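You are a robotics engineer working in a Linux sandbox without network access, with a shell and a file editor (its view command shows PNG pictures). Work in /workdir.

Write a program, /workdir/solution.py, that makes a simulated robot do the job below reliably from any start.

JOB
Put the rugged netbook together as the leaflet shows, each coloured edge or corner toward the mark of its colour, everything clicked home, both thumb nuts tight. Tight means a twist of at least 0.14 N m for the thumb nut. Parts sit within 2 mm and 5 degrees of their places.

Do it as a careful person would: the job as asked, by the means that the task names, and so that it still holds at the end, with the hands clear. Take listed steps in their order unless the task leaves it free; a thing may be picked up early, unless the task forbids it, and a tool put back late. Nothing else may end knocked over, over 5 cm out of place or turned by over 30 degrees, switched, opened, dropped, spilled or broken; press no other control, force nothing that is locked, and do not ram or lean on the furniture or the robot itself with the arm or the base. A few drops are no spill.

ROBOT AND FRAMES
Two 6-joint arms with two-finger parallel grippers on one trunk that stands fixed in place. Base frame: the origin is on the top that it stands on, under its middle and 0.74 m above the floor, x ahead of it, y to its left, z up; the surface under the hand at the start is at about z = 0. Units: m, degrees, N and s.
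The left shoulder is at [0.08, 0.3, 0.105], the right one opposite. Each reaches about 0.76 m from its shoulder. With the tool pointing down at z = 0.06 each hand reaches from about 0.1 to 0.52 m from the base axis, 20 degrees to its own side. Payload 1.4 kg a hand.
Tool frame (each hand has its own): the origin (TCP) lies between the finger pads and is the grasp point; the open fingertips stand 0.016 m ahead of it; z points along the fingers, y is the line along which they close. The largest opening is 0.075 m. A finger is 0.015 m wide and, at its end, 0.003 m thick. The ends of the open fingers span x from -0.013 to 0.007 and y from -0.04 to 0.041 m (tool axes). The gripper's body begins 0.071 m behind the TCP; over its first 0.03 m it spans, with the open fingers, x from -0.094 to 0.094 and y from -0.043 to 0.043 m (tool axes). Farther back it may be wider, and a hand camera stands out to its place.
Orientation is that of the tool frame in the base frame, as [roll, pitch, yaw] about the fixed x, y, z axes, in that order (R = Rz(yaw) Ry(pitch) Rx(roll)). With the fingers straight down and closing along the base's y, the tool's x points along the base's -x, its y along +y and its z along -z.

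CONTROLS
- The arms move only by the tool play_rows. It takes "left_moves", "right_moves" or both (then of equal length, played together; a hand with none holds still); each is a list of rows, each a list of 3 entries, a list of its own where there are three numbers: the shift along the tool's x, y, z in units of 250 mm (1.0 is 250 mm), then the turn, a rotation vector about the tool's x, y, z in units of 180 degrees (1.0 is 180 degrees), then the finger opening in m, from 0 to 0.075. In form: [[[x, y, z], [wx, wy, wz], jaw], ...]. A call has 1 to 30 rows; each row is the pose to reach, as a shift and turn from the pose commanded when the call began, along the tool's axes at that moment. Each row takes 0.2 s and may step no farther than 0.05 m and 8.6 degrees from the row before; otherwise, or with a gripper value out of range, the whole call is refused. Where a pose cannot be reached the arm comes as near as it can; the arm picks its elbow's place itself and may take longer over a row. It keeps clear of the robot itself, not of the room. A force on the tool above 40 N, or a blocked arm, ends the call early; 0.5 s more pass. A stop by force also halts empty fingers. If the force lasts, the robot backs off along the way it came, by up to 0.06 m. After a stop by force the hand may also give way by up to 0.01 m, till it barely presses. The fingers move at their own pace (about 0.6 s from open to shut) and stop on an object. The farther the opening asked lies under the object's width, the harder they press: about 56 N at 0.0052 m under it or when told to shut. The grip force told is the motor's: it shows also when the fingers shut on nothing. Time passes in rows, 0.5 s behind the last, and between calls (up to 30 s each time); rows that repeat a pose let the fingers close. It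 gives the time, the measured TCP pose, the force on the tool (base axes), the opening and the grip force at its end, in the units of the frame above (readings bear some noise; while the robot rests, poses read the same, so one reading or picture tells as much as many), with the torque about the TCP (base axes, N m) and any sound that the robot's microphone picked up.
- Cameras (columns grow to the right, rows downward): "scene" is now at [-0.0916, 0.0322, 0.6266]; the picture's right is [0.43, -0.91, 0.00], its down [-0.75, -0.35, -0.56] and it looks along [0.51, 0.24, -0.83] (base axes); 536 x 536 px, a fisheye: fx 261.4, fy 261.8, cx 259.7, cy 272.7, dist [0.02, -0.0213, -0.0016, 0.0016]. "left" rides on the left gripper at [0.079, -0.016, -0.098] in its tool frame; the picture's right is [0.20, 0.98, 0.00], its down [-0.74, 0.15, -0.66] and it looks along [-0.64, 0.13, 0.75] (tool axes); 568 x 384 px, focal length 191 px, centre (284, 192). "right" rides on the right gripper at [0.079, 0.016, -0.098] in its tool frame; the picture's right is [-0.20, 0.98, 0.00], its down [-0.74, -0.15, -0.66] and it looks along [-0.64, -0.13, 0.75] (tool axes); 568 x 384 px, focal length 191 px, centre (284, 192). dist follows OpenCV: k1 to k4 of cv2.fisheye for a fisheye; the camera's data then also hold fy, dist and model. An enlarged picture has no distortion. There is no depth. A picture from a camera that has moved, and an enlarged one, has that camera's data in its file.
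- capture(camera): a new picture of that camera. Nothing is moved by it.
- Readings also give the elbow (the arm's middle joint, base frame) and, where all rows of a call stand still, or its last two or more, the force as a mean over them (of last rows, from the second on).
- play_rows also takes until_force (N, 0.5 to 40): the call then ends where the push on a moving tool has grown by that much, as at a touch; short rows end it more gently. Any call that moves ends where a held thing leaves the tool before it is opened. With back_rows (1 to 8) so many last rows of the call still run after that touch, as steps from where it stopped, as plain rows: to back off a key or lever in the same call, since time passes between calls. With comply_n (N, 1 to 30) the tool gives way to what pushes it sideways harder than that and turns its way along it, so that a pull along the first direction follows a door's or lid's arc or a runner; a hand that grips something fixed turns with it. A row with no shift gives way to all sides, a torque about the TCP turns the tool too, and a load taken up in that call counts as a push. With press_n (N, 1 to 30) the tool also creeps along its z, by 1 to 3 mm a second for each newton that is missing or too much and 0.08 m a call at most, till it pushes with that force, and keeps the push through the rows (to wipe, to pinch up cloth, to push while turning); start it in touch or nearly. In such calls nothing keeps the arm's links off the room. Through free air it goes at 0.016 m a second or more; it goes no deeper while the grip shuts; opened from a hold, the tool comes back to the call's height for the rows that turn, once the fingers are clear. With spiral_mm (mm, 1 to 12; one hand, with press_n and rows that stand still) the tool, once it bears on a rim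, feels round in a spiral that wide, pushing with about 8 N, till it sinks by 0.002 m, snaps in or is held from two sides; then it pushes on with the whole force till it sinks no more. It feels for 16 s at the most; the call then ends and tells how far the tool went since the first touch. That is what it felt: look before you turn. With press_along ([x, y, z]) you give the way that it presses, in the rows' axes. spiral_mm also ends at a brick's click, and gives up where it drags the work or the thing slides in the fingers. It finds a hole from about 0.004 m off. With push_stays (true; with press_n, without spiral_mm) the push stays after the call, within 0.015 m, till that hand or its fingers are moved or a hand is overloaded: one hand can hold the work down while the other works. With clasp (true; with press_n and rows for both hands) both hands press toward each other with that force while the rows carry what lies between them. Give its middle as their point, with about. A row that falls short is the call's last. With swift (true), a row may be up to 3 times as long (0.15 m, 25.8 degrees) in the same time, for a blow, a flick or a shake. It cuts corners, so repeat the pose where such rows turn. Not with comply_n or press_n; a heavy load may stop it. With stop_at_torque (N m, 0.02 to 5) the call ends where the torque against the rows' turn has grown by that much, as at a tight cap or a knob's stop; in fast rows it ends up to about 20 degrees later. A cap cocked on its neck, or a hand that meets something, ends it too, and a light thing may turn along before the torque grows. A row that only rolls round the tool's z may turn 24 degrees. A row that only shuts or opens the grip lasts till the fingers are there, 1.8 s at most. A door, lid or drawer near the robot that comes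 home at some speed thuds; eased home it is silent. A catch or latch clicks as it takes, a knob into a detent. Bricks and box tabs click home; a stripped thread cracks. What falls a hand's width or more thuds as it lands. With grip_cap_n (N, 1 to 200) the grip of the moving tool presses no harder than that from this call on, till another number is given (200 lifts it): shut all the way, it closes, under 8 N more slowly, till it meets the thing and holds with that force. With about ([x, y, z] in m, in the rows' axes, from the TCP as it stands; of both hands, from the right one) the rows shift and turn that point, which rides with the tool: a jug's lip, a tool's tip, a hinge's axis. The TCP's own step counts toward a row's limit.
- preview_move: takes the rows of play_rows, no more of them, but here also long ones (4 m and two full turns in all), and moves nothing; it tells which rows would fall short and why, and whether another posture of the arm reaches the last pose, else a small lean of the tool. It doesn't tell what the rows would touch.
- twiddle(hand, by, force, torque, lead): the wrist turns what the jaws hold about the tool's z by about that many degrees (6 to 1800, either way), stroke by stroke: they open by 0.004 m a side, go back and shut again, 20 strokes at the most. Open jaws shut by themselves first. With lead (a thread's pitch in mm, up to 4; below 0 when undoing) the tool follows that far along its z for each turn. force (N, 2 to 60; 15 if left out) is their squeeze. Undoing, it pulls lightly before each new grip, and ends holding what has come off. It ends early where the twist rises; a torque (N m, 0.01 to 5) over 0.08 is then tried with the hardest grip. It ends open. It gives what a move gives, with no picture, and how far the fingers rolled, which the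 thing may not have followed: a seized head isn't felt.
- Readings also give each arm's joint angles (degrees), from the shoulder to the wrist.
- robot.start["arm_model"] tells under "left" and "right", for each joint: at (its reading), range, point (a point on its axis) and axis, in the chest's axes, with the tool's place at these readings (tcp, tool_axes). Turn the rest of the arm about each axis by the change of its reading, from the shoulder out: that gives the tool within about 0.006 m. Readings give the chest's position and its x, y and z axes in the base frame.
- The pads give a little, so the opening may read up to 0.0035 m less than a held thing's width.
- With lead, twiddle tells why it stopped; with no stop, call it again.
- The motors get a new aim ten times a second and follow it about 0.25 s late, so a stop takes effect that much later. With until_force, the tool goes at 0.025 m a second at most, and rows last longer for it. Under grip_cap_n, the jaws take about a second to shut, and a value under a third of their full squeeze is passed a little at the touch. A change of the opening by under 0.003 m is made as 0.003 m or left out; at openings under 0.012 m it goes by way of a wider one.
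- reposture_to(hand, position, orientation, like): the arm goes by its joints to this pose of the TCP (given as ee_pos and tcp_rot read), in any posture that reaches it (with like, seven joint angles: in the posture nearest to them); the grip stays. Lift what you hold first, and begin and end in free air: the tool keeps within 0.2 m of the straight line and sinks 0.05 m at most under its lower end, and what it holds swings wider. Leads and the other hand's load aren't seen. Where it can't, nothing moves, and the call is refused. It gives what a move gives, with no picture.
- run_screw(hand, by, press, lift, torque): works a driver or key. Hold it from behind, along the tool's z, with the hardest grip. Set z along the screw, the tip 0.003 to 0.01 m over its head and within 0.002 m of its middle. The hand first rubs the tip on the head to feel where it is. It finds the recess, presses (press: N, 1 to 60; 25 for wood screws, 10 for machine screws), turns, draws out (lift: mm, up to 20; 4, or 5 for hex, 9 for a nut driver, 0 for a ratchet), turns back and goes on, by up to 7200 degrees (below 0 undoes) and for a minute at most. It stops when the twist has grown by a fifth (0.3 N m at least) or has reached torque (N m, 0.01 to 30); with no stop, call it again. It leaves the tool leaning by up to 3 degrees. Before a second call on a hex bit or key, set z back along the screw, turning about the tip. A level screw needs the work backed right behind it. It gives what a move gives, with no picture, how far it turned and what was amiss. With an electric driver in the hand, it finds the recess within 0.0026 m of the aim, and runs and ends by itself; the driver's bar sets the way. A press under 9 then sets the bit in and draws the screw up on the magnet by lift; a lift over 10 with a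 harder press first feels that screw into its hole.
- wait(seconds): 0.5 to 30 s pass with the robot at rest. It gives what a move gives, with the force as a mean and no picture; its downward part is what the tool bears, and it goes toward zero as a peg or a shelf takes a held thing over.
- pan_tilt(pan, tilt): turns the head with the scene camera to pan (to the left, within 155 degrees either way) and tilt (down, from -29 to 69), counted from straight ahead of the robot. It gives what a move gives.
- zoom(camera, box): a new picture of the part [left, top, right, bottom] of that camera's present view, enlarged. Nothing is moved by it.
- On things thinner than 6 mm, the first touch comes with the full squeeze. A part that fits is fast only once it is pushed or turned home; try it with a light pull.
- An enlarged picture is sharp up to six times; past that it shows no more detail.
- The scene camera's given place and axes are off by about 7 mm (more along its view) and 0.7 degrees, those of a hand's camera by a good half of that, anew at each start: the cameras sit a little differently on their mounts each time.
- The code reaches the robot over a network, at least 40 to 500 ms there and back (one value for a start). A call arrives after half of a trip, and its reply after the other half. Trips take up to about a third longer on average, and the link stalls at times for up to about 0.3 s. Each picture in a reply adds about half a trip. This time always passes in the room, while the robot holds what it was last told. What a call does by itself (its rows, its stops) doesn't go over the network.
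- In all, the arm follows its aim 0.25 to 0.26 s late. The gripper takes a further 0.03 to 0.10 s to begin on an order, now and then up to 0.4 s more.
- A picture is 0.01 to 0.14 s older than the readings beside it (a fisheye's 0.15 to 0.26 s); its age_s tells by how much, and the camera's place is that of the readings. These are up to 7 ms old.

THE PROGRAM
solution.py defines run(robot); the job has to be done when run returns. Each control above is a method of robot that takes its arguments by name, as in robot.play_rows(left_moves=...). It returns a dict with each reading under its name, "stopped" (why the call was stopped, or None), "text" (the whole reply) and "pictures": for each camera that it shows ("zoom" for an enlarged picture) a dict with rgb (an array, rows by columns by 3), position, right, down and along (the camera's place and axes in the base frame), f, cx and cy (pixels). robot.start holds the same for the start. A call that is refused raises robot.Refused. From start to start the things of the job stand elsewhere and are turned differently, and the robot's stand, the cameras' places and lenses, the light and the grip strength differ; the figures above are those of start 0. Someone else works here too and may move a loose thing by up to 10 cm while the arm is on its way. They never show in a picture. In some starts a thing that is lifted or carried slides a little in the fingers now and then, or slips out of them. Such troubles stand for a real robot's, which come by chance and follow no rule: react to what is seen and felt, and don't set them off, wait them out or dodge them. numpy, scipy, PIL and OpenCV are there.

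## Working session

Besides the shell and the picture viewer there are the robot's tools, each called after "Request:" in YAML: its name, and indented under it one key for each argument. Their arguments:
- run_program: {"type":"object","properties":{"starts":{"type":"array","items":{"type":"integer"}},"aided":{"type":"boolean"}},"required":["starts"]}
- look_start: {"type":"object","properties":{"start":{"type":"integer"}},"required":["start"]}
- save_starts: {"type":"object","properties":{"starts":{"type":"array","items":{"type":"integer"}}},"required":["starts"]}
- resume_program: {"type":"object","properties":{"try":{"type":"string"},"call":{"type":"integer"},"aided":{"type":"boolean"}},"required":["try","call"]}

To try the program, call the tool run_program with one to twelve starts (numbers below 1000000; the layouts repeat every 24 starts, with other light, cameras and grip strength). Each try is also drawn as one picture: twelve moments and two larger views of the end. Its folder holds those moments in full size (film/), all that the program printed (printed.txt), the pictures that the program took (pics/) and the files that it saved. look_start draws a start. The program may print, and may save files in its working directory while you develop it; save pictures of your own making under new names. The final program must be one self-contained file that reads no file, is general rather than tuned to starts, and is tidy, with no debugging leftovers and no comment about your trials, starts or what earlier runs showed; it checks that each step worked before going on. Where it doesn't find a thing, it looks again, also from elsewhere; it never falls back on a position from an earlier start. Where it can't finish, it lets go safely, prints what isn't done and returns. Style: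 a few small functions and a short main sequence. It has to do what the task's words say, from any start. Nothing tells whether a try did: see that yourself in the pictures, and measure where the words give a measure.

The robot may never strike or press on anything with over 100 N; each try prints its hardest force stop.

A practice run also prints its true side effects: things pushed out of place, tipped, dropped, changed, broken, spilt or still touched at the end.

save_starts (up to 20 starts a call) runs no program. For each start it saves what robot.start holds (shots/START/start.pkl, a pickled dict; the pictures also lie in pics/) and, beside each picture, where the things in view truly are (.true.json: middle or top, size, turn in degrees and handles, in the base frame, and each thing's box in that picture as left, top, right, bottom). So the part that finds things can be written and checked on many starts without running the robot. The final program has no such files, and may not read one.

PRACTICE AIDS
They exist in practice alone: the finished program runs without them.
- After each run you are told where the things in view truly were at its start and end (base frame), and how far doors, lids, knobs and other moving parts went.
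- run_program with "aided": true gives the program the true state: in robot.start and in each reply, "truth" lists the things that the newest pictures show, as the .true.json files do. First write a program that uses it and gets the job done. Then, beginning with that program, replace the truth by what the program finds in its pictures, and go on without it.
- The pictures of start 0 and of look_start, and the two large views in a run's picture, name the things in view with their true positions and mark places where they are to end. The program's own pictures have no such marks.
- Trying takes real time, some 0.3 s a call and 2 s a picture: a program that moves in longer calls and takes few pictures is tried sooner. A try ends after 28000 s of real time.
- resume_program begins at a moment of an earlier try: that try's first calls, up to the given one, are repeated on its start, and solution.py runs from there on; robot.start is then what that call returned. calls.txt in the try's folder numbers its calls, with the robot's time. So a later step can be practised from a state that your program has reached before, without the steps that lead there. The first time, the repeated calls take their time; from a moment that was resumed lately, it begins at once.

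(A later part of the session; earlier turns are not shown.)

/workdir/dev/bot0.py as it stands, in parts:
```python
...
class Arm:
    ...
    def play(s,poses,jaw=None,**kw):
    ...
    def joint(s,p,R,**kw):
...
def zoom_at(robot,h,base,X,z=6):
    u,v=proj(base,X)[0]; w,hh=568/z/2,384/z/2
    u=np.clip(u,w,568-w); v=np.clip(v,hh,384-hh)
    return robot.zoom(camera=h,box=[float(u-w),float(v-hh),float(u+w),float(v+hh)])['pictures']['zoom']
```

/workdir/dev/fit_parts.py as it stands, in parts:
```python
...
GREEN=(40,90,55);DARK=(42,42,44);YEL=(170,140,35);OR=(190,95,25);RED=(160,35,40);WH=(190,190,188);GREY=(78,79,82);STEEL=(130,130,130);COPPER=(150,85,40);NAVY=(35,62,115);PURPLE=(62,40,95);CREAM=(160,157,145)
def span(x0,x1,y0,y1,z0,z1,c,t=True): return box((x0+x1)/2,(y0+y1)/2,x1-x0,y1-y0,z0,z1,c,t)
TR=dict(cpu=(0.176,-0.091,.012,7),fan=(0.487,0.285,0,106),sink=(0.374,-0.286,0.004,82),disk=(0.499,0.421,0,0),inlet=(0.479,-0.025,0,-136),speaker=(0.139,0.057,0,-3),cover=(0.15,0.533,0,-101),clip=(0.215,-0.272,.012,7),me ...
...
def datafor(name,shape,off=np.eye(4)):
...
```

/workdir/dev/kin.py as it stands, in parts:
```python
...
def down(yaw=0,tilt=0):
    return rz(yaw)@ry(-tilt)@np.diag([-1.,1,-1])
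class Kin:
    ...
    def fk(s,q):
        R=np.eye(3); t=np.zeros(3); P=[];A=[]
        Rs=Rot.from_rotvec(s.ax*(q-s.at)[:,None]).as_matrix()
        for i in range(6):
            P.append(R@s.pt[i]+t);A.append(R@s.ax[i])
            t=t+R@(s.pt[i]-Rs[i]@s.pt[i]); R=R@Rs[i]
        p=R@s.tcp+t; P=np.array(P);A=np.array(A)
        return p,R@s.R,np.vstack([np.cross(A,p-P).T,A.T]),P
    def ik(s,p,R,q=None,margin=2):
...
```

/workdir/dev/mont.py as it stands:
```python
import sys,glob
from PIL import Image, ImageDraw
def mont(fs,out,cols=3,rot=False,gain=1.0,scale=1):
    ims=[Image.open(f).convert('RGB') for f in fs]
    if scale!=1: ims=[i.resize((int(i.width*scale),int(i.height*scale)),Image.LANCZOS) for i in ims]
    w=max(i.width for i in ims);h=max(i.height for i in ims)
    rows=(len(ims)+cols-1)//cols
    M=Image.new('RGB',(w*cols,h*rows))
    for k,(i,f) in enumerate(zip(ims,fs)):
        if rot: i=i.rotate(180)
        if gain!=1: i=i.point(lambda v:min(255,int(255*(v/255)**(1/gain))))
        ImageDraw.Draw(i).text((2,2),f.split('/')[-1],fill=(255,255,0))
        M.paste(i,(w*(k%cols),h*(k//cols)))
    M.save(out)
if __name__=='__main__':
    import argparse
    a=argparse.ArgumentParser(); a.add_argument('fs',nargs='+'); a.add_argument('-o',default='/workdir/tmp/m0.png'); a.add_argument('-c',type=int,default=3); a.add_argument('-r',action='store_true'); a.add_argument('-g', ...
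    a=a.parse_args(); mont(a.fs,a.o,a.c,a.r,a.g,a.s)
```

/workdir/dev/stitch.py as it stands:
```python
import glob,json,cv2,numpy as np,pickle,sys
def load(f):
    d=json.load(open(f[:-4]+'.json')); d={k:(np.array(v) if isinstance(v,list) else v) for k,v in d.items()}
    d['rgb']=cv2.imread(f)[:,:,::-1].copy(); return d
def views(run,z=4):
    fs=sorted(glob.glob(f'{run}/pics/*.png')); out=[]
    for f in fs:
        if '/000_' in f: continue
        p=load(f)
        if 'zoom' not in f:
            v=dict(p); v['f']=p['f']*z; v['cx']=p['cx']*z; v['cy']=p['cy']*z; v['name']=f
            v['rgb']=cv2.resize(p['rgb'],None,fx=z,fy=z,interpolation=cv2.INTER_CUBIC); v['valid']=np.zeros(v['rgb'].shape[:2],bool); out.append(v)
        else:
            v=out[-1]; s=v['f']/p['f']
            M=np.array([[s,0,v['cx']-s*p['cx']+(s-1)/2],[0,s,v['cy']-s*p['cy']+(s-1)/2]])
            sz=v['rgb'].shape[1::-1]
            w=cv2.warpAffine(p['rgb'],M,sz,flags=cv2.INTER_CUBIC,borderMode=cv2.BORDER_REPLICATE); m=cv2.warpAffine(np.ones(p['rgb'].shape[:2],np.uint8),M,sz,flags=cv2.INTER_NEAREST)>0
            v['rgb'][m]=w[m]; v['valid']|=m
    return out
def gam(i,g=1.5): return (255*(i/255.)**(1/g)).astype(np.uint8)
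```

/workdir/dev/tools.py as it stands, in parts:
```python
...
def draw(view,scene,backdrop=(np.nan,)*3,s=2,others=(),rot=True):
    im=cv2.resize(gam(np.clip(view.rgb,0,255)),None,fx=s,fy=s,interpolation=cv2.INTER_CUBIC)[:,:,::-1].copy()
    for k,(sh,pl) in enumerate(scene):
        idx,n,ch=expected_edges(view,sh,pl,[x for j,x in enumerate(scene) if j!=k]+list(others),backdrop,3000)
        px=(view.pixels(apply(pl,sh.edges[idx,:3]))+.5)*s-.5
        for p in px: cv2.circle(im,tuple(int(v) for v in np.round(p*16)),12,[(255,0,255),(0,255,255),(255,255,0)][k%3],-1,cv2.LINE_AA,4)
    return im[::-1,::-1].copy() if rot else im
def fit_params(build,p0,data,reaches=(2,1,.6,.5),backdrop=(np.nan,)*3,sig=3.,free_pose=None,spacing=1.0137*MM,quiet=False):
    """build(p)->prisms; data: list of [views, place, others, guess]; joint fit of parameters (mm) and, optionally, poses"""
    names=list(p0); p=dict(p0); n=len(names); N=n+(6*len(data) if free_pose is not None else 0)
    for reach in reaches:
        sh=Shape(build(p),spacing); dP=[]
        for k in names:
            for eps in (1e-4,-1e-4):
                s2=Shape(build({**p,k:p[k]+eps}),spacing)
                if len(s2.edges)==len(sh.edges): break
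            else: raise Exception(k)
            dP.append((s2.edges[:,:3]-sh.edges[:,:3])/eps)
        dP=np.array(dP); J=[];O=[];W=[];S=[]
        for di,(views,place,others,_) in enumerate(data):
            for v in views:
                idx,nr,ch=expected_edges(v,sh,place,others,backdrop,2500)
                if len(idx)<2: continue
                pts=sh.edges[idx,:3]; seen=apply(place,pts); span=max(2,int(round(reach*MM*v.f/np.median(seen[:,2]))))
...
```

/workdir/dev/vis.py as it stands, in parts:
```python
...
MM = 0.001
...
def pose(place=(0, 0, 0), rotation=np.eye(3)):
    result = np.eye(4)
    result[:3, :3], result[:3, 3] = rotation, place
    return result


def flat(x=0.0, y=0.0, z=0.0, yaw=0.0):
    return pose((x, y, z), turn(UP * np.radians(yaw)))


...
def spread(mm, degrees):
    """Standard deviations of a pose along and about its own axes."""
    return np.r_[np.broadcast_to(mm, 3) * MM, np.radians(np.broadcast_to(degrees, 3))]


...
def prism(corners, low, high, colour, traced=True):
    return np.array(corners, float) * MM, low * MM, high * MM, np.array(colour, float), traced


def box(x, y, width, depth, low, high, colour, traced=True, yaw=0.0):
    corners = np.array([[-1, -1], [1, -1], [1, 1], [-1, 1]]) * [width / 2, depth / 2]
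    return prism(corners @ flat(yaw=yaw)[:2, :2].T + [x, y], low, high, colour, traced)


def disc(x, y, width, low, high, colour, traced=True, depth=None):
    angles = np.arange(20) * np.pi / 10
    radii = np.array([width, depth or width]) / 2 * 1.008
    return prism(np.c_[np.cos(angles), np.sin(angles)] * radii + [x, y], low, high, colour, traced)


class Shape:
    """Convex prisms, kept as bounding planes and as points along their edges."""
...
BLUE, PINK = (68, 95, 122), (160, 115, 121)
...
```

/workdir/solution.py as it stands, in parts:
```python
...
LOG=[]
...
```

View /workdir/tmp/m0.png

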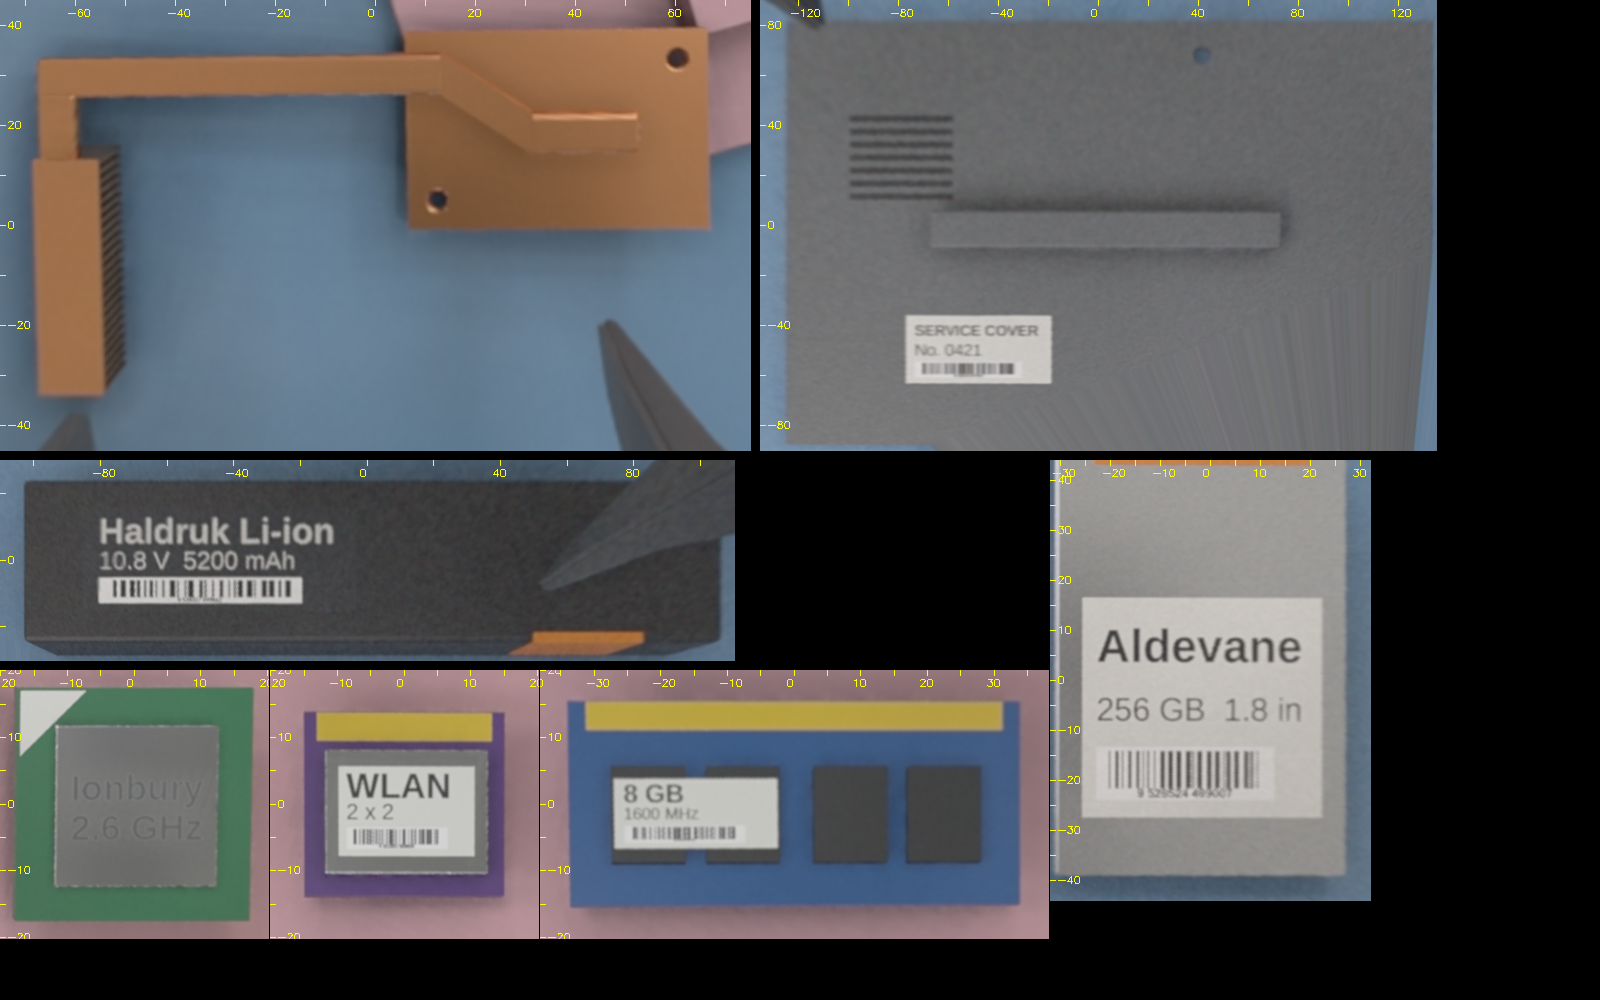

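```bash
cd /workdir; python3 - <<'EOF'
import json,glob
for s in (1,3,4,7,9,2,13):
    for c in ('scene',):
        for t in json.load(open(f'shots/{s}/pics/000_{c}.true.json'))['things']:
            if t['name'] in('copper heat sink',) or (s==1 and 'nut' in t['name']): print(s,{k:v for k,v in t.items() if k!='box'})
EOF
cat > dev/fit_parts2.py <<'EOF'
from fit_parts import *
BLACK=(15,15,15)
def sink(p):
    t=p['t'];u=p['u'];y=p['py'];w=p['pw']/2
    return [box(0,0,p['w'],p['d'],0,t,COPPER),disc(24.5,14.3,p['hw'],t,t+.05,BLACK),disc(-24.5,-14.3,p['hw'],t,t+.05,BLACK),span(-5,15,-w,w,t,u,COPPER,False),
      span(p['x0'],-24,y-w,y+w,t,u,COPPER),span(p['x0'],p['x0']+2*w,p['fy1'],y-w,t,u,COPPER),span(p['fx0'],p['fx1'],p['fy0'],p['fy1'],p['fz0'],p['fz1'],COPPER)]
M=dict(
 sink=(sink,dict(w=60,d=40,t=2.5,u=5.5,py=10.7,pw=8,x0=-104,fx0=-105,fx1=-92,fy0=-53,fy1=-6,fz0=-3,fz1=8,hw=4.2),flat(.037,.019,.003)),
 cpu=(lambda p:[box(0,0,35,35,0,p['t'],GREEN),box(0,0,p['w'],p['w'],p['t'],p['u'],STEEL),prism([[-p['a'],p['b']],[-p['b'],p['a']],[-p['a'],p['a']]],p['t'],p['t']+.15,WH)],dict(t=1.6,w=24,u=3.2,a=17,b=7)),
 wlan=(lambda p:[box(0,0,30,p['d'],0,p['t'],PURPLE),span(-p['a'],p['a'],p['y0'],p['y1'],p['t'],p['t']+.15,YEL),box(0,p['y'],p['w'],p['sd'],p['t'],p['u'],STEEL),box(0,p['y'],p['lw'],p['ld'],p['u'],p['u']+.1,WH)],dict(d=27,t=1.6,a=13,y0=9.4,y1=13.4,y=-1.2,w=24,sd=18,u=3.2,lw=20,ld=13)),
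 mem=(lambda p:[box(0,0,p['w'],30,0,p['t'],NAVY),span(-p['a'],p['a'],p['y0'],p['y1'],p['t'],p['t']+.15,YEL)]+[box(x,p['y'],p['cw'],p['cd'],p['t'],p['u'],DARK) for x in (-p['c2'],-p['c1'],p['c1'],p['c2'])]+[box(p['lx'],p['y'],p['lw'],p['ld'],p['u'],p['u']+.1,WH)],dict(w=67.6,t=1.6,a=31,y0=11,y1=15,y=-1.5,cw=11,cd=14,u=2.8,c1=8,c2=22,lx=-15,lw=24,ld=10)),
 cell=(lambda p:[disc(0,0,20,0,p['t'],STEEL)],dict(t=3.2)),
 clip=(lambda p:[box(0,0,p['w'],p['d'],0,p['t'],STEEL),disc(28.37,0,p['hw'],p['t'],p['t']+.05,PINK),disc(-28.37,0,p['hw'],p['t'],p['t']+.05,PINK)],dict(w=66,d=10,t=2.5,hw=4.3)),
 inlet=(lambda p:[box(0,0,p['w'],16,0,p['t'],CREAM),span(p['x0'],p['x1'],-p['a'],p['a'],p['t'],p['t']+.1,RED)],dict(w=14,t=12,x0=3,x1=6.8,a=7.3)),
 nut=(lambda p:[disc(0,0,p['w'],0,9.9,BLUE,False),disc(0,0,p['w'],9.9,10,STEEL),disc(0,0,p['hw'],10,10.05,(40,55,70))],dict(w=20,hw=5.5)),
 foot=(lambda p:[disc(0,0,18,0,p['t'],OR),disc(0,0,p['w'],p['t'],p['u'],OR)],dict(t=11,w=15.5,u=13)),
 fan=(lambda p:[box(0,0,50,50,0,p['t'],DARK),disc(0,0,p['w'],p['t'],p['t']+.3,STEEL),disc(p['a'],p['a'],p['hw'],p['t'],p['t']+.05,BLACK),disc(-p['a'],-p['a'],p['hw'],p['t'],p['t']+.05,BLACK)],dict(t=10.5,w=17,a=21.5,hw=4.2)),
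 speaker=(lambda p:[box(0,0,56,p['d'],0,p['t'],DARK),disc(0,0,p['w'],p['t'],p['t']+.2,STEEL,depth=p['e']),disc(p['a'],0,p['hw'],p['t'],p['t']+.05,BLACK),disc(-p['a'],0,p['hw'],p['t'],p['t']+.05,BLACK)],dict(d=16,t=11.8,w=30,e=12,a=24.5,hw=4.2)),
 disk=(lambda p:[box(0,0,54,p['d'],0,p['t'],STEEL),box(0,p['y'],p['lw'],p['ld'],p['t'],p['t']+.1,WH),span(-p['a'],p['a'],p['y0'],p['d']/2,p['t'],p['t']+.3,OR)],dict(d=78,t=8.5,y=-7,lw=45,ld=41,a=21,y0=36)),
 battery=(lambda p:[box(0,0,206,p['d'],0,p['t'],DARK),span(p['x0'],p['x1'],p['y0'],p['y1'],p['t'],p['t']+.1,WH),span(p['a0'],p['a1'],-p['d']/2-.3,p['b'],p['z'],p['t']+.3,OR)],dict(d=47.5,t=19.5,x0=-80,x1=-19,y0=-13,y1=-5,a0=49.5,a1=82,b=-21,z=5)),
 cover=(lambda p:[box(0,0,250,p['d'],0,p['t'],GREY),box(p['hx'],p['hy'],p['hw'],p['hd'],p['t'],p['u'],GREY),span(p['x0'],p['x1'],p['y0'],p['y1'],p['t'],p['t']+.1,WH),disc(p['a'],p['b1'],p['o'],p['t'],p['t']+.05,BLUE),disc(p['a'],p['b2'],p['o'],p['t'],p['t']+.05,BLUE)]+[box(p['vx'],p['vy']+k*p['vs'],p['vw'],2.2,p['t'],p['t']+.1,BLACK) for k in range(-3,4)],dict(d=164,t=2,hx=0,hy=0,hw=130,hd=12,u=12,x0=-78,x1=-22,y0=-59,y1=-33,a=36.8,b1=70,b2=-70,o=7,vx=-80,vy=28.5,vs=5,vw=40)),
)
ims=[]
for name in sys.argv[1:] or M:
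    b,p0,*off=M[name]
    d=datafor(name,Shape(b(p0)),*off); bk=PINK if TR[name][2]>.01 else BLUE
    if name=='cover':
        for x,g in zip(d,[g for g,l in zip(G,LOG) if l[0]==name]): x[0]=g
    big=name in('cover','battery','sink','disk')
    p=fit_params(b,p0,d,reaches=(3,2,1.5,1,.7) if big else (1.5,1,.7,.5),backdrop=bk,sig=3. if big else 1.,free_pose=spread(5,2))
    ims.append(draw(d[-1 if name!='sink' else 0][0][-1],[(Shape(b(p)),d[-1 if name!='sink' else 0][1])],bk,s=.8))
while len(ims)%4: ims.append(ims[0]*0)
cv2.imwrite('tmp/m0.png',np.vstack([np.hstack(ims[i:i+4]) for i in range(0,len(ims),4)]))
EOF
time python3 dev/fit_parts2.py | cut -c1-260 | awk '/like/{printf "%s %s/%s; ",$1,$3,$5; next}{print "\n   " $0}'
```

```text
1 {'name': 'copper heat sink', 'centre': [0.461, -0.166, 0.005], 'size': [0.134, 0.071, 0.011], 'yaw': -173.0, 'tilt': 0, 'foot_top_z': [-0.001, 0.011]}
1 {'name': 'thumb nut', 'centre': [0.215, -0.322, 0.005], 'size': [0.02, 0.02, 0.009], 'yaw': -86.0, 'tilt': 0, 'foot_top_z': [0.0, 0.009]}
1 {'name': 'thumb nut', 'centre': [0.299, -0.301, 0.005], 'size': [0.02, 0.02, 0.009], 'yaw': 121.0, 'tilt': 0, 'foot_top_z': [0.0, 0.009]}
3 {'name': 'copper heat sink', 'centre': [0.491, -0.322, 0.003], 'size': [0.134, 0.071, 0.011], 'yaw': 94.0, 'tilt': 2, 'foot_top_z': [-0.005, 0.011]}
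4 {'name': 'copper heat sink', 'centre': [0.542, -0.376, 0.003], 'size': [0.134, 0.071, 0.011], 'yaw': -24.0, 'tilt': 2, 'foot_top_z': [-0.005, 0.011]}
7 {'name': 'copper heat sink', 'centre': [0.316, -0.269, 0.006], 'size': [0.134, 0.071, 0.011], 'yaw': -80.0, 'tilt': 4, 'foot_top_z': [-0.005, 0.016]}
9 {'name': 'copper heat sink', 'centre': [0.512, -0.215, 0.003], 'size': [0.134, 0.071, 0.011], 'yaw': 65.0, 'tilt': 2, 'foot_top_z': [-0.005, 0.011]}
2 {'name': 'copper heat sink', 'centre': [0.353, -0.241, 0.007], 'size': [0.134, 0.071, 0.011], 'yaw': -67.0, 'tilt': 8, 'foot_top_z': [-0.005, 0.018]}
13 {'name': 'copper heat sink', 'centre': [0.366, -0.168, 0.01], 'size': [0.134, 0.071, 0.011], 'yaw': 67.0, 'tilt': 8, 'foot_top_z': [-0.001, 0.02]}
sink 0.95/0.58; sink 0.95/0.61; sink 0.93/0.64; 
   w=61.98(±0.3) d=40.92(±0.2) t=3.28(±0.7) u=6.32(±0.8) py=12.32 pw=7.61 x0=-104.12(±0.6) fx0=-104.55(±0.6) fx1=-91.30(±0.5) fy0=-51.04(±0.4) fy1=-3.71(±0.3) fz0=-2.28(±0.9) fz1=8.17(±0.8) hw=3.97(±0.2) | share 0.88 n 1940
cpu 0.92/0.83; cpu 0.94/0.58; cpu 0.95/0.79; 
   t=2.02(±0.2) w=24.06 u=2.82(±0.2) a=17.13 b=7.32 | share 0.87 n 1144
wlan 0.96/0.77; wlan 0.95/0.64; wlan 0.93/0.48; 
   d=26.87 t=1.11(±0.3) a=13.08 y0=9.08 y1=13.43 y=-2.01 w=24.06 sd=18.00 u=3.16(±0.3) lw=20.14 ld=13.07 | share 0.78 n 1238
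mem 0.95/0.76; mem 0.92/0.78; mem 0.93/0.89; 
   w=68.60(±0.3) t=1.40(±0.7) a=31.56 y0=11.15 y1=14.96 y=-1.74 cw=11.20 cd=14.24 u=2.76(±0.7) c1=8.13 c2=22.37 lx=-15.22 lw=24.56 ld=10.38 | share 0.91 n 1996
cell 0.92/0.60; cell 0.86/0.53; 
   t=3.25(±0.5) | share 0.62 n 186
clip 0.83/0.35; clip 0.84/0.67; clip 0.88/0.51; Traceback (most recent call last):
  File "/workdir/dev/fit_parts2.py", line 30, in <module>
    p=fit_params(b,p0,d,reaches=(3,2,1.5,1,.7) if big else (1.5,1,.7,.5),backdrop=bk,sig=3. if big else 1.,free_pose=spread(5,2))
  File "/workdir/dev/tools.py", line 33, in fit_params
    J,O,W,S=map(np.concatenate,(J,O,W,S))
    ^^^^^^^
ValueError: need at least one array to concatenate

real	0m9.307s
user	0m12.909s
sys	0m0.411s
```

View /workdir/tmp/m0.png

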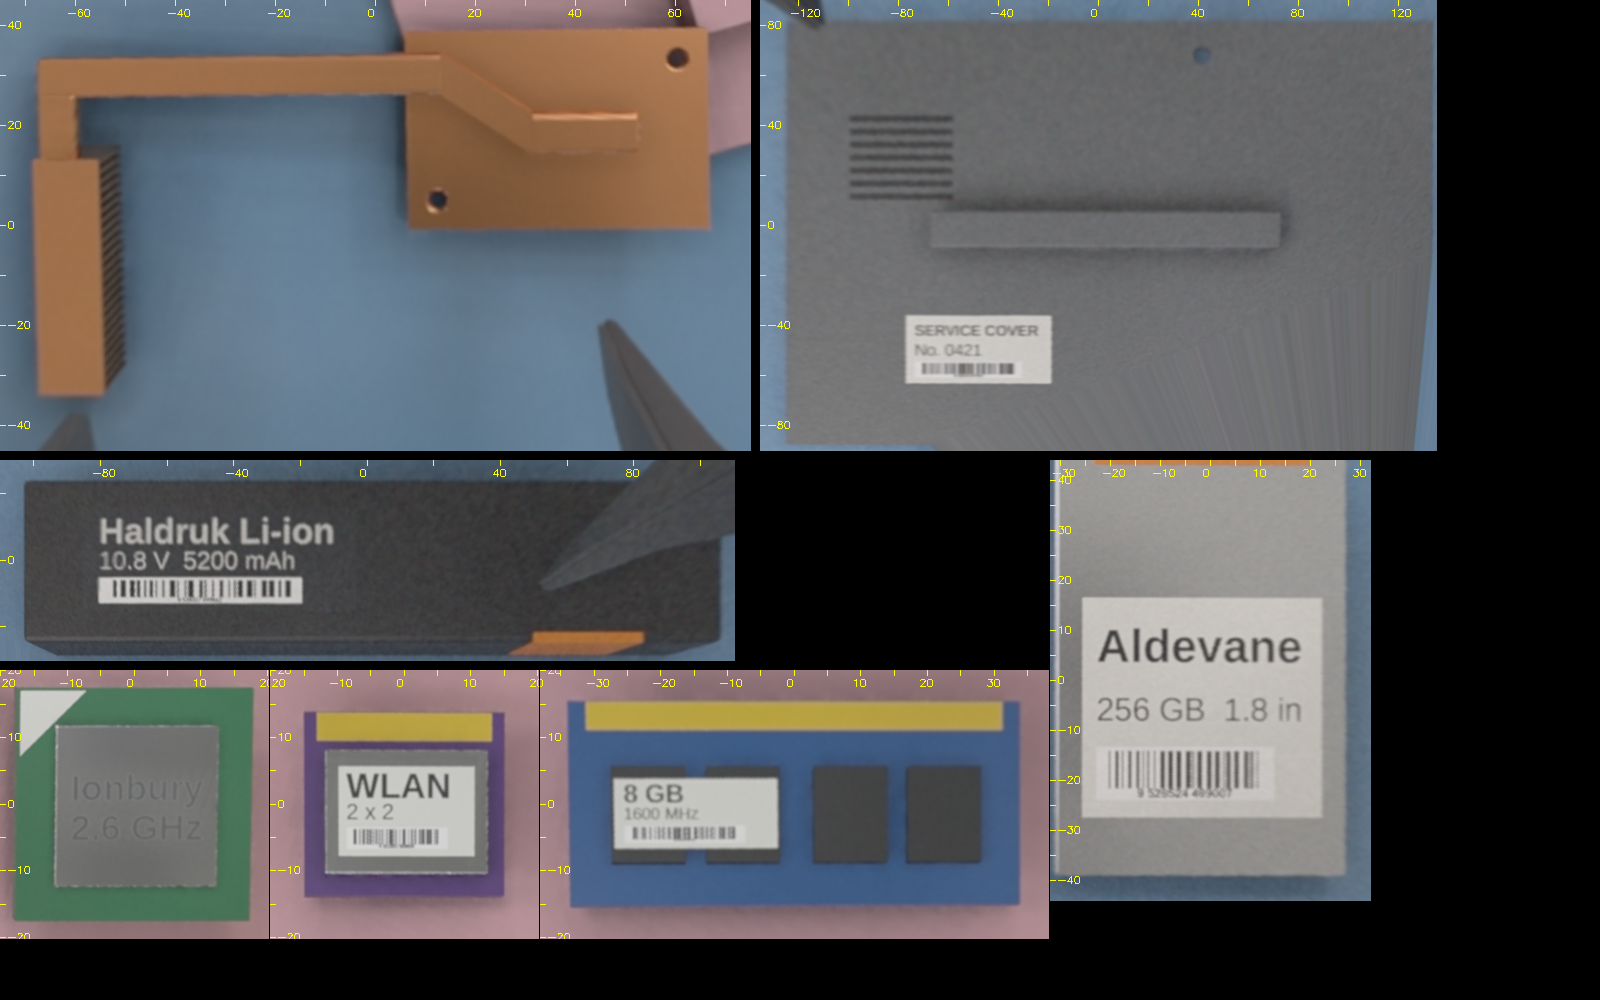

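```bash
cd /workdir; rm tmp/m0.png; python3 - <<'EOF'
s=open('dev/tools.py').read()
s=s.replace("if len(s2.edges)==len(sh.edges): break","if len(s2.edges)==len(sh.edges) and np.abs(s2.edges[:,:3]-sh.edges[:,:3]).max()<1e-5: break")
open('dev/tools.py','w').write(s)
s=open('dev/fit_parts2.py').read()
s=s.replace("    p=fit_params(b,p0,d,reaches","    try: p=fit_params(b,p0,d,reaches").replace("free_pose=spread(5,2))\n","free_pose=spread(5,2))\n    except Exception as e: print('fail',e,[np.round(x[1][:3,3],3) for x in d]); p=p0\n")
open('dev/fit_parts2.py','w').write(s)
EOF
python3 dev/fit_parts2.py sink clip inlet nut foot fan speaker disk battery cover mem wlan| cut -c1-330 | awk '/like/{printf "%s %s/%s; ",$1,$3,$5; next}{print "\n   " $0}'
```

```text
sink 0.95/0.58; sink 0.95/0.61; sink 0.93/0.64; 
   w=61.98(±0.3) d=40.92(±0.2) t=3.28(±0.7) u=6.32(±0.8) py=12.32 pw=7.61 x0=-104.12(±0.6) fx0=-104.55(±0.6) fx1=-91.30(±0.5) fy0=-51.04(±0.4) fy1=-3.71(±0.3) fz0=-2.28(±0.9) fz1=8.17(±0.8) hw=3.97(±0.2) | share 0.88 n 1940
clip 0.83/0.35; clip 0.84/0.67; clip 0.88/0.51; 
   fail need at least one array to concatenate [array([-0.011, -0.062,  0.166]), array([-0.001, -0.052,  0.172]), array([ 0.001, -0.059,  0.168])]
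inlet 0.96/0.69; inlet 0.96/0.73; inlet 0.97/0.61; 
   w=13.62 t=12.25(±0.3) x0=2.75 x1=6.87 a=7.31 | share 0.85 n 427
nut 0.96/0.95; nut 0.95/0.95; 
   w=19.88(±0.4) hw=5.65 | share 0.95 n 160
foot 0.97/0.68; foot 0.96/0.79; 
   t=11.51(±0.4) w=14.99(±0.3) u=13.04(±0.6) | share 0.81 n 219
fan 0.96/0.82; fan 0.96/0.84; 
   t=10.89(±0.3) w=18.17 a=21.16 hw=4.32 | share 0.99 n 689
speaker 0.93/0.72; speaker 0.94/0.81; speaker 0.94/0.78; 
   d=15.69 t=12.08(±0.4) w=28.91(±0.2) e=11.21 a=24.12 hw=4.10 | share 0.94 n 955
disk 0.94/0.59; disk 0.95/0.56; disk 0.92/0.65; 
   d=78.27(±0.3) t=10.29(±0.3) y=-6.82 lw=44.18 ld=37.31(±0.2) a=20.04(±0.2) y0=36.22 | share 0.83 n 1777
battery 0.90/0.85; battery 0.92/0.93; battery 0.91/0.86; 
   d=47.27 t=20.02(±0.5) x0=-80.95(±0.2) x1=-20.69(±0.3) y0=-12.77 y1=-4.92 a0=47.49(±0.2) a1=80.86(±0.7) b=-21.16 z=-0.14(±0.8) | share 0.91 n 2415
cover 0.94/0.49; cover 0.90/0.65; cover 0.90/0.90; 
   d=170.50(±0.4) t=0.31(±1.8) hx=0.62(±0.6) hy=-2.31(±0.2) hw=128.99(±1.3) hd=10.90(±0.4) u=15.80(±1.9) x0=-77.33(±0.2) x1=-21.17(±0.3) y0=-60.38(±0.2) y1=-35.67(±0.2) a=36.13(±0.6) b1=70.10(±2.7) b2=-71.22(±0.6) o=4.04(±0.9) vx=-79.66(±0.3) vy=25.18 vs=5.09 vw=40.12(±0.4) | share 0.82 n 8712
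mem 0.95/0.76; mem 0.92/0.78; mem 0.93/0.89; 
   w=68.60(±0.3) t=1.40(±0.7) a=31.56 y0=11.15 y1=14.96 y=-1.74 cw=11.20 cd=14.24 u=2.76(±0.7) c1=8.13 c2=22.37 lx=-15.22 lw=24.56 ld=10.38 | share 0.91 n 1996
wlan 0.96/0.77; wlan 0.95/0.64; wlan 0.93/0.48; 
   d=26.87 t=1.11(±0.3) a=13.08 y0=9.08 y1=13.43 y=-2.01 w=24.06 sd=18.00 u=3.16(±0.3) lw=20.14 ld=13.07 | share 0.78 n 1238
```

View /workdir/tmp/m0.png

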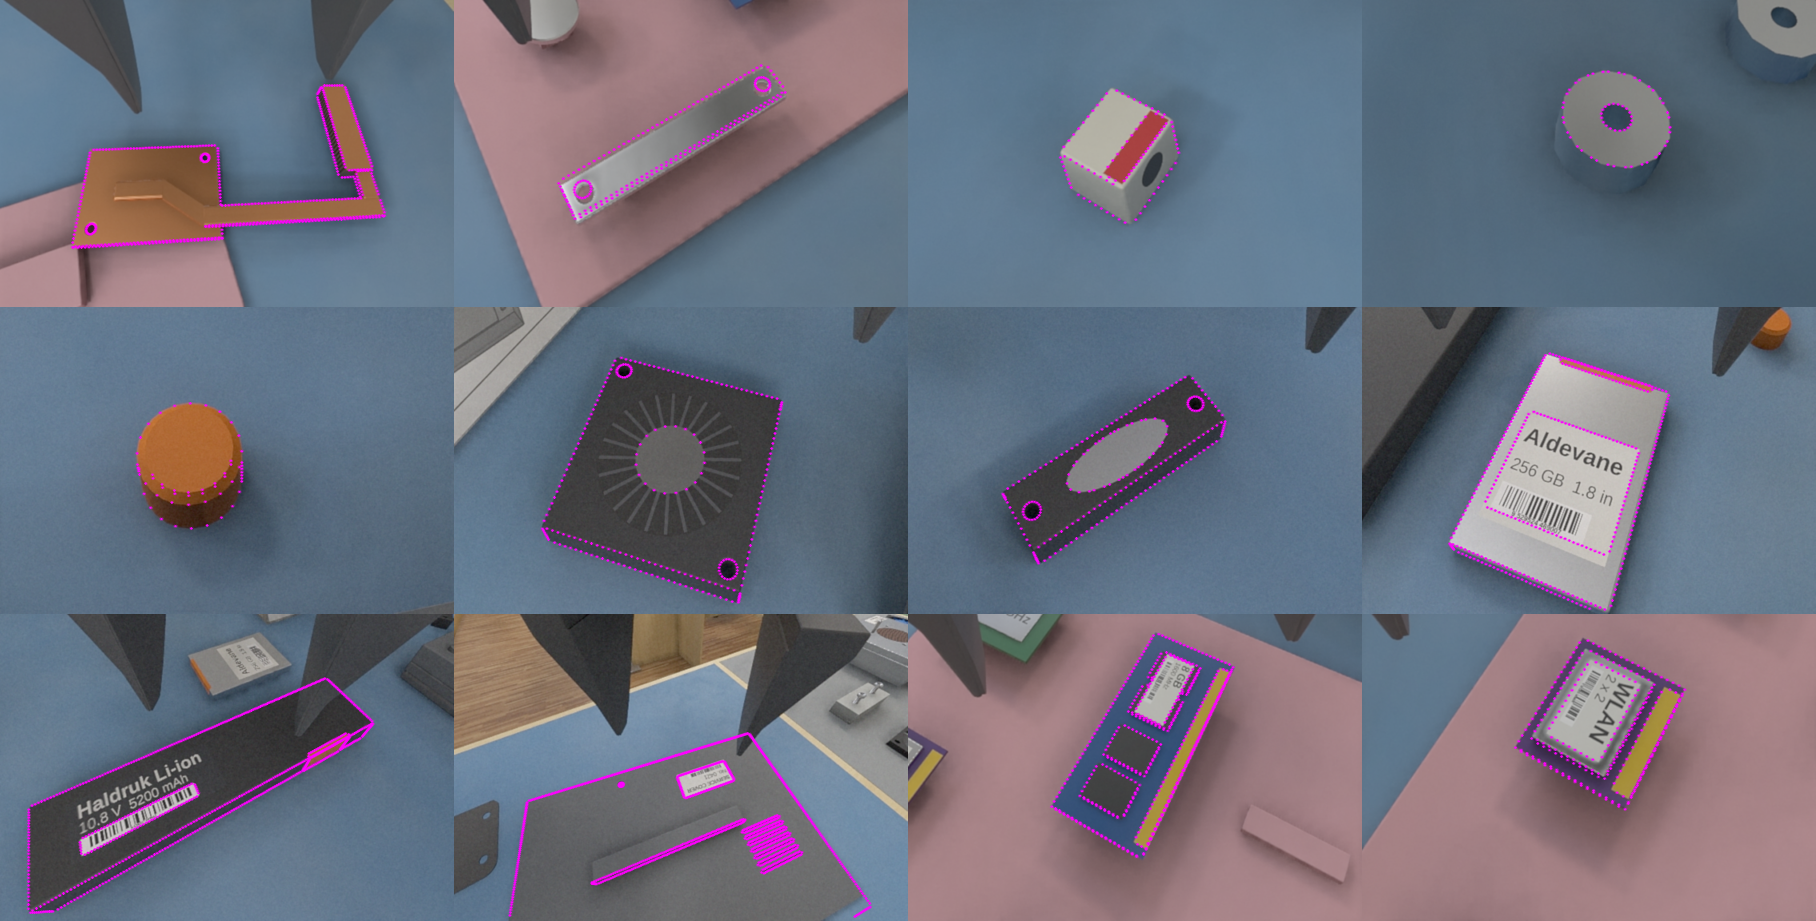

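```bash
cd /workdir; cat > dev/shapes.py <<'EOF'
from vis import *


# ---------------------------------------------------------------- the netbook and its parts
# The netbook's frame lies on the middle of the mainboard, with y toward the battery bay. Each part's frame lies
# under its middle (the heat sink's under its plate), turned as the part sits in the netbook.

BOARD, GREEN, DARK, BLACK, GREY = (25, 85, 45), (40, 90, 55), (40, 40, 42), (15, 15, 15), (76, 77, 81)
WHITE, CREAM, STEEL, COPPER, TAN = (190, 190, 188), (160, 157, 145), (130, 130, 130), (150, 85, 40), (160, 135, 85)
YELLOW, ORANGE, RED, NAVY, PURPLE = (175, 145, 35), (195, 95, 25), (160, 30, 35), (35, 62, 115), (62, 40, 95)
RIM, FLOOR = 15.1, -21.1
STUDS = [(36.8, 70.05), (36.8, -70.05)]
PEGS = [(-140, -68), (-140, 120), (140, -68), (140, 120)]


def slab(x0, x1, y0, y1, low, high, colour, traced=True):
    return box((x0 + x1) / 2, (y0 + y1) / 2, x1 - x0, y1 - y0, low, high, colour, traced)


def holes(places, width, top, colour=BLACK):
    return [disc(x, y, width, top, top + 0.05, colour) for x, y in places]


NETBOOK = Shape([
    slab(-130, 130, -82, 82, FLOOR, 0, BOARD, False), slab(-105.8, 105.8, 85.1, 135.6, FLOOR, -3.1, GREY),
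    slab(-152.7, -124.9, -84.2, 135.6, FLOOR, RIM, GREY), slab(124.9, 152.7, -84.2, 135.6, FLOOR, RIM, GREY),
    slab(-124.9, 124.9, -84.2, -79.4, FLOOR, RIM, GREY), slab(-124.9, 124.9, 79.3, 85.1, FLOOR, RIM, GREY),
    slab(-124.9, -105.8, 85.1, 135.6, FLOOR, RIM, GREY), slab(105.8, 124.9, 85.1, 135.6, FLOOR, RIM, GREY),
    slab(128.8, 149.4, -4.7, 56.9, RIM, RIM + 0.15, WHITE), slab(47.9, 80.8, 80.3, 85.6, RIM, RIM + 0.3, ORANGE),
    box(-16.42, 46.5, 33.6, 33.6, 0, 2, TAN), prism([[-46.15, 64.7], [-34.5, 76.3], [-46.15, 76.3]], 0, 0.2, WHITE),
    box(81.8, 51.66, 34.9, 5.1, 0, 0.55, ORANGE), box(107.9, 67, 6.1, 10.2, 0, 0.55, RED),
    disc(33.74, 39.37, 16.3, 0, 2.5, DARK),
    box(-4.14, 11.95, 57.3, 4.1, 0, 2, YELLOW), box(-4.14, -1.45, 61.3, 22.7, 0, 1.95, DARK),
    box(-4.14, -33.08, 57.3, 4.1, 0, 2, YELLOW), box(-4.14, -46.47, 61.3, 22.7, 0, 1.95, DARK),
    box(-81.9, -14.27, 20.4, 4.1, 0, 2, YELLOW), box(-81.9, -27.1, 24.4, 21.6, 0, 1.95, DARK),
    *[box(x, y, side, side, 0, 0.9, DARK)
      for x, y, side in [(-97.1, 66.95, 10.1), (61.3, 62.9, 9.1), (-51.2, -23, 8.1), (42.9, -14.85, 12.2)]],
    *[disc(x, y, 12.3, 0, 15.4, GREY) for x, y in STUDS], *[disc(x, y, 5.1, 15.4, 25.6, (160,) * 3) for x, y in STUDS],
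    *[disc(x, y, 7, RIM, 18.8, (55,) * 3) for x, y in PEGS]], 2 * MM)

SHAPES = {
    'fan': Shape([box(0, 0, 50, 50, 0, 10.9, DARK), disc(0, 0, 18.2, 10.9, 11.2, STEEL),
                  *holes([(21.3, 21.3), (-21.3, -21.3)], 4.3, 10.9)], MM),
    'processor': Shape([box(0, 0, 35, 35, 0, 1.8, GREEN), box(0, 0, 24, 24, 1.8, 3, STEEL),
                        prism([[-17.1, 7.3], [-7.3, 17.1], [-17.1, 17.1]], 1.8, 1.95, WHITE)], MM),
    'heat sink': Shape([box(0, 0, 62, 41, 0, 3, COPPER), *holes([(24.5, 14.3), (-24.5, -14.3)], 4, 3),
                        slab(-5, 15, -3.8, 3.8, 3, 6, COPPER, False), slab(-104.1, -24, 8.5, 16.1, 3, 6, COPPER),
                        slab(-104.1, -96.5, -3.7, 8.5, 3, 6, COPPER), slab(-104.5, -91.3, -51, -3.7, -2.6, 7.9, COPPER)]),
    'clip': Shape([box(0, 0, 66, 9, 0, 2, STEEL), *holes([(28.37, 0), (-28.37, 0)], 4.2, 2, PINK)], MM),
    'coin cell': Shape([disc(0, 0, 20, 0, 3.2, STEEL)], MM),
    'wireless card': Shape([box(0, 0, 30, 26.9, 0, 1.3, PURPLE), slab(-13.1, 13.1, 9.1, 13.4, 1.3, 1.45, YELLOW),
                            box(0, -2, 24, 18, 1.3, 3.2, STEEL), box(0, -2, 20.1, 13.1, 3.2, 3.3, WHITE)], MM),
    'memory': Shape([box(0, 0, 68, 29.9, 0, 1.4, NAVY), slab(-31.3, 31.3, 11.05, 14.85, 1.4, 1.55, YELLOW),
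                     *[box(x, -1.7, 11.1, 14.1, 1.4, 2.8, DARK) for x in (-22.2, -8.05, 8.05, 22.2)],
                     box(-15.1, -1.7, 24.3, 10.3, 2.8, 2.9, WHITE)], MM),
    'speaker': Shape([box(0, 0, 56, 15.8, 0, 12, DARK), disc(0, 0, 29, 12, 12.2, STEEL, depth=11.2),
                      *holes([(24.3, 0), (-24.3, 0)], 4.1, 12)], MM),
    'inlet': Shape([box(0, 0, 13.8, 16, 0, 12, CREAM), slab(2.75, 6.85, -7.3, 7.3, 12, 12.1, RED)], 0.7 * MM),
    'disk': Shape([box(0, 0, 54, 78.3, 0, 8.8, STEEL), box(0, -8, 44.2, 40, 8.8, 8.9, WHITE),
                   slab(-20, 20, 36.2, 39.2, 8.8, 9.1, ORANGE)]),
    'cover': Shape([box(0, 0, 250, 164, 0, 2, GREY), box(0, 0, 129, 11, 2, 12, GREY),
                    slab(-77.3, -21.2, -58.4, -33.7, 2, 2.1, WHITE), *holes(STUDS, 7, 2, BLUE),
                    *[box(-79.7, 27 + 5 * k, 40, 2.2, 2, 2.1, BLACK) for k in range(-3, 4)]], 2 * MM),
    'nut': Shape([disc(0, 0, 19.9, 0, 9, BLUE, False), disc(0, 0, 19.9, 9, 9.1, STEEL),
                  *holes([(0, 0)], 5.65, 9.1, (40, 55, 70))], MM),
    'battery': Shape([box(0, 0, 206, 47.4, 0, 20, DARK), slab(-81, -20.7, -12.8, -4.9, 20, 20.1, WHITE),
                      slab(47.5, 80.9, -24, -21.2, 1, 20.3, ORANGE)], 2 * MM),
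    'foot': Shape([disc(0, 0, 18, 0, 11.5, ORANGE), disc(0, 0, 15, 11.5, 13, ORANGE)], MM),
}
EOF
cat > solution.py <<'EOF'
import sys; sys.path.insert(0,'/workdir/dev')
from bot0 import *
LOG=[]
def note(A,tag,pic=True):
    p=A.robot.capture(camera=A.h)['pictures'][A.h] if pic else None
    LOG.append(dict(tag=tag,h=A.h,cp=A.cp,cR=A.cR,r={k:v for k,v in A.r.items() if k!='pictures'},pic=p))
def run(robot):
    L=Arm(robot,'left'); R=Arm(robot,'right')
    # fingers
    for A in (L,R):
        for jaw in (0.075,0.05,0.025,0.0):
            A.play([(A.cp,A.cR)]*4,jaw=jaw); note(A,'finger')
            LOG[-1]['zoom']=robot.zoom(camera=A.h,box=[190,130,380,258])['pictures']['zoom']
        A.jaw=0.075
    L.joint([0.32,0.15,0.10],down(0,0))
    q0=L.k.ik(L.cp,L.cR); amp=np.radians([1.6,1.6,1.6,4,4,6])
    for s in list(np.linspace(0,1,5))+list(np.linspace(1,-1,17))[1:]+list(np.linspace(-1,1,17))[1:]:
        L.play([L.k.fk(q0+s*amp*[1,1,1,-1,1,1]-[0,0,0,.03,0,0])[:2]]); note(L,'cycle')
    for k in range(3):
        L.r=robot.wait(seconds=3); note(L,'rest',False)
    L.joint([0.3,0.07,0.11],down(0,0))
    for yaw in (0,60):
        L.joint([0.3,0.07,0.11],down(yaw,0))
        R.joint([0.3,-0.07,0.21],down(90,35)); note(R,'other'); LOG[-1]['L']=L.pose()
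        LOG[-1]['zoom']=zoom_at(robot,'right',LOG[-1]['pic'],L.pose()[0]+[0,0,0.02],2.5)
    pickle.dump(LOG,open('log.pkl','wb'))
EOF
```

```text
(no output)
```

Request:
run_program:
  starts: [0]

```text
start 0: the program ran to its end; ended at 69 s after 111 calls; force stops 0; side effects: none; picture: runs/008_start0/film.png
truly, at the start (base frame, m): processor middle [0.176, -0.091, 0.014], turned 7.0 degrees; blower fan middle [0.487, 0.285, 0.006], turned 106.0 degrees; copper heat sink middle [0.374, -0.286, 0.009], turned 82.0 degrees; slim disk middle [0.499, 0.421, 0.005], turned 0.0 degrees; charging inlet middle [0.479, -0.025, 0.006], turned -136.0 degrees; speaker middle [0.139, 0.057, 0.006], turned -3.0 degrees; speaker middle [0.468, 0.171, 0.006], turned 124.0 degrees; service cover middle [0.15, 0.533, 0.006], turned -101.0 degrees; spring clip middle [0.215, -0.272, 0.014], turned -23.0 degrees; blue memory board middle [0.245, -0.102, 0.014], turned -83.0 degrees; blue memory board middle [0.258, -0.206, 0.014], turned -83.0 degrees; wireless card middle [0.185, -0.16, 0.014], turned -83.0 degrees; coin cell middle [0.193, -0.22, 0.014], turned -83.0 degrees; netbook battery middle [0.416, 0.479, 0.01], turned -90.0 degrees; rubber foot middle [0.32, 0.336, 0.007], turned -8.0 degrees; rubber foot middle [0.66, 0.398, 0.007], turned -59.0 degrees
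truly, at the end (base frame, m): processor middle [0.176, -0.091, 0.014], turned 7.0 degrees; blower fan middle [0.487, 0.285, 0.006], turned 106.0 degrees; copper heat sink middle [0.374, -0.286, 0.009], turned 82.0 degrees; slim disk middle [0.499, 0.421, 0.005], turned 0.0 degrees; charging inlet middle [0.479, -0.025, 0.006], turned -136.0 degrees; speaker middle [0.139, 0.057, 0.006], turned -3.0 degrees; speaker middle [0.468, 0.171, 0.006], turned 124.0 degrees; service cover middle [0.15, 0.533, 0.006], turned -101.0 degrees; spring clip middle [0.215, -0.272, 0.014], turned -23.0 degrees; blue memory board middle [0.245, -0.102, 0.014], turned -83.0 degrees; blue memory board middle [0.258, -0.206, 0.014], turned -83.0 degrees; wireless card middle [0.185, -0.16, 0.014], turned -83.0 degrees; coin cell middle [0.193, -0.22, 0.014], turned -83.0 degrees; thumb nut middle [0.573, -0.216, 0.005], turned -85.0 degrees; netbook battery middle [0.416, 0.479, 0.01], turned -90.0 degrees; rubber foot middle [0.32, 0.336, 0.007], turned -8.0 degrees
 left t 15.6 err [-1.9  0.5 -3.5] [-0.2  2.1 -1.5] F [4.2, -3.5, 1.8] w 0.0747 [26.  16.3 92.8 72.8 89.  24.5]
 left t 61.1 err [3.4 3.2 0.7] [-0.1 -1.8 -0.9] F [-4.1, 3.4, -2.0] w 0.0747 [38.8 19.5 84.7 74.3 91.  37.9]
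 left t 61.9 err [0.5 4.4 0.8] [ 0.3 -1.1 -0.4] F [-4.0, 2.7, -2.2] w 0.0747 [38.9 19.5 84.6 75.2 90.9 38.5]
 right t 65.1 err [ 1.3 -5.5 -2.1] [-1.6  1.6 -2.1] F [4.6, 1.3, 2.7] w 0.075 [ 34.8   1.9  85.5  72.   63.  -47.5]
 left t 67.6 err [ 0.   1.4 -3.7] [ 1.3  0.6 -1.8] F [3.0, -4.2, 1.4] w 0.0747 [36.3 12.8 94.4 74.  90.7 94.5]
 right t 68.4 err [ 1.4 -4.5 -2.2] [-1.3  1.2 -1.3] F [3.2, 1.8, 2.6] w 0.075 [ 34.9   1.8  85.6  71.9  62.7 -48.4]
```

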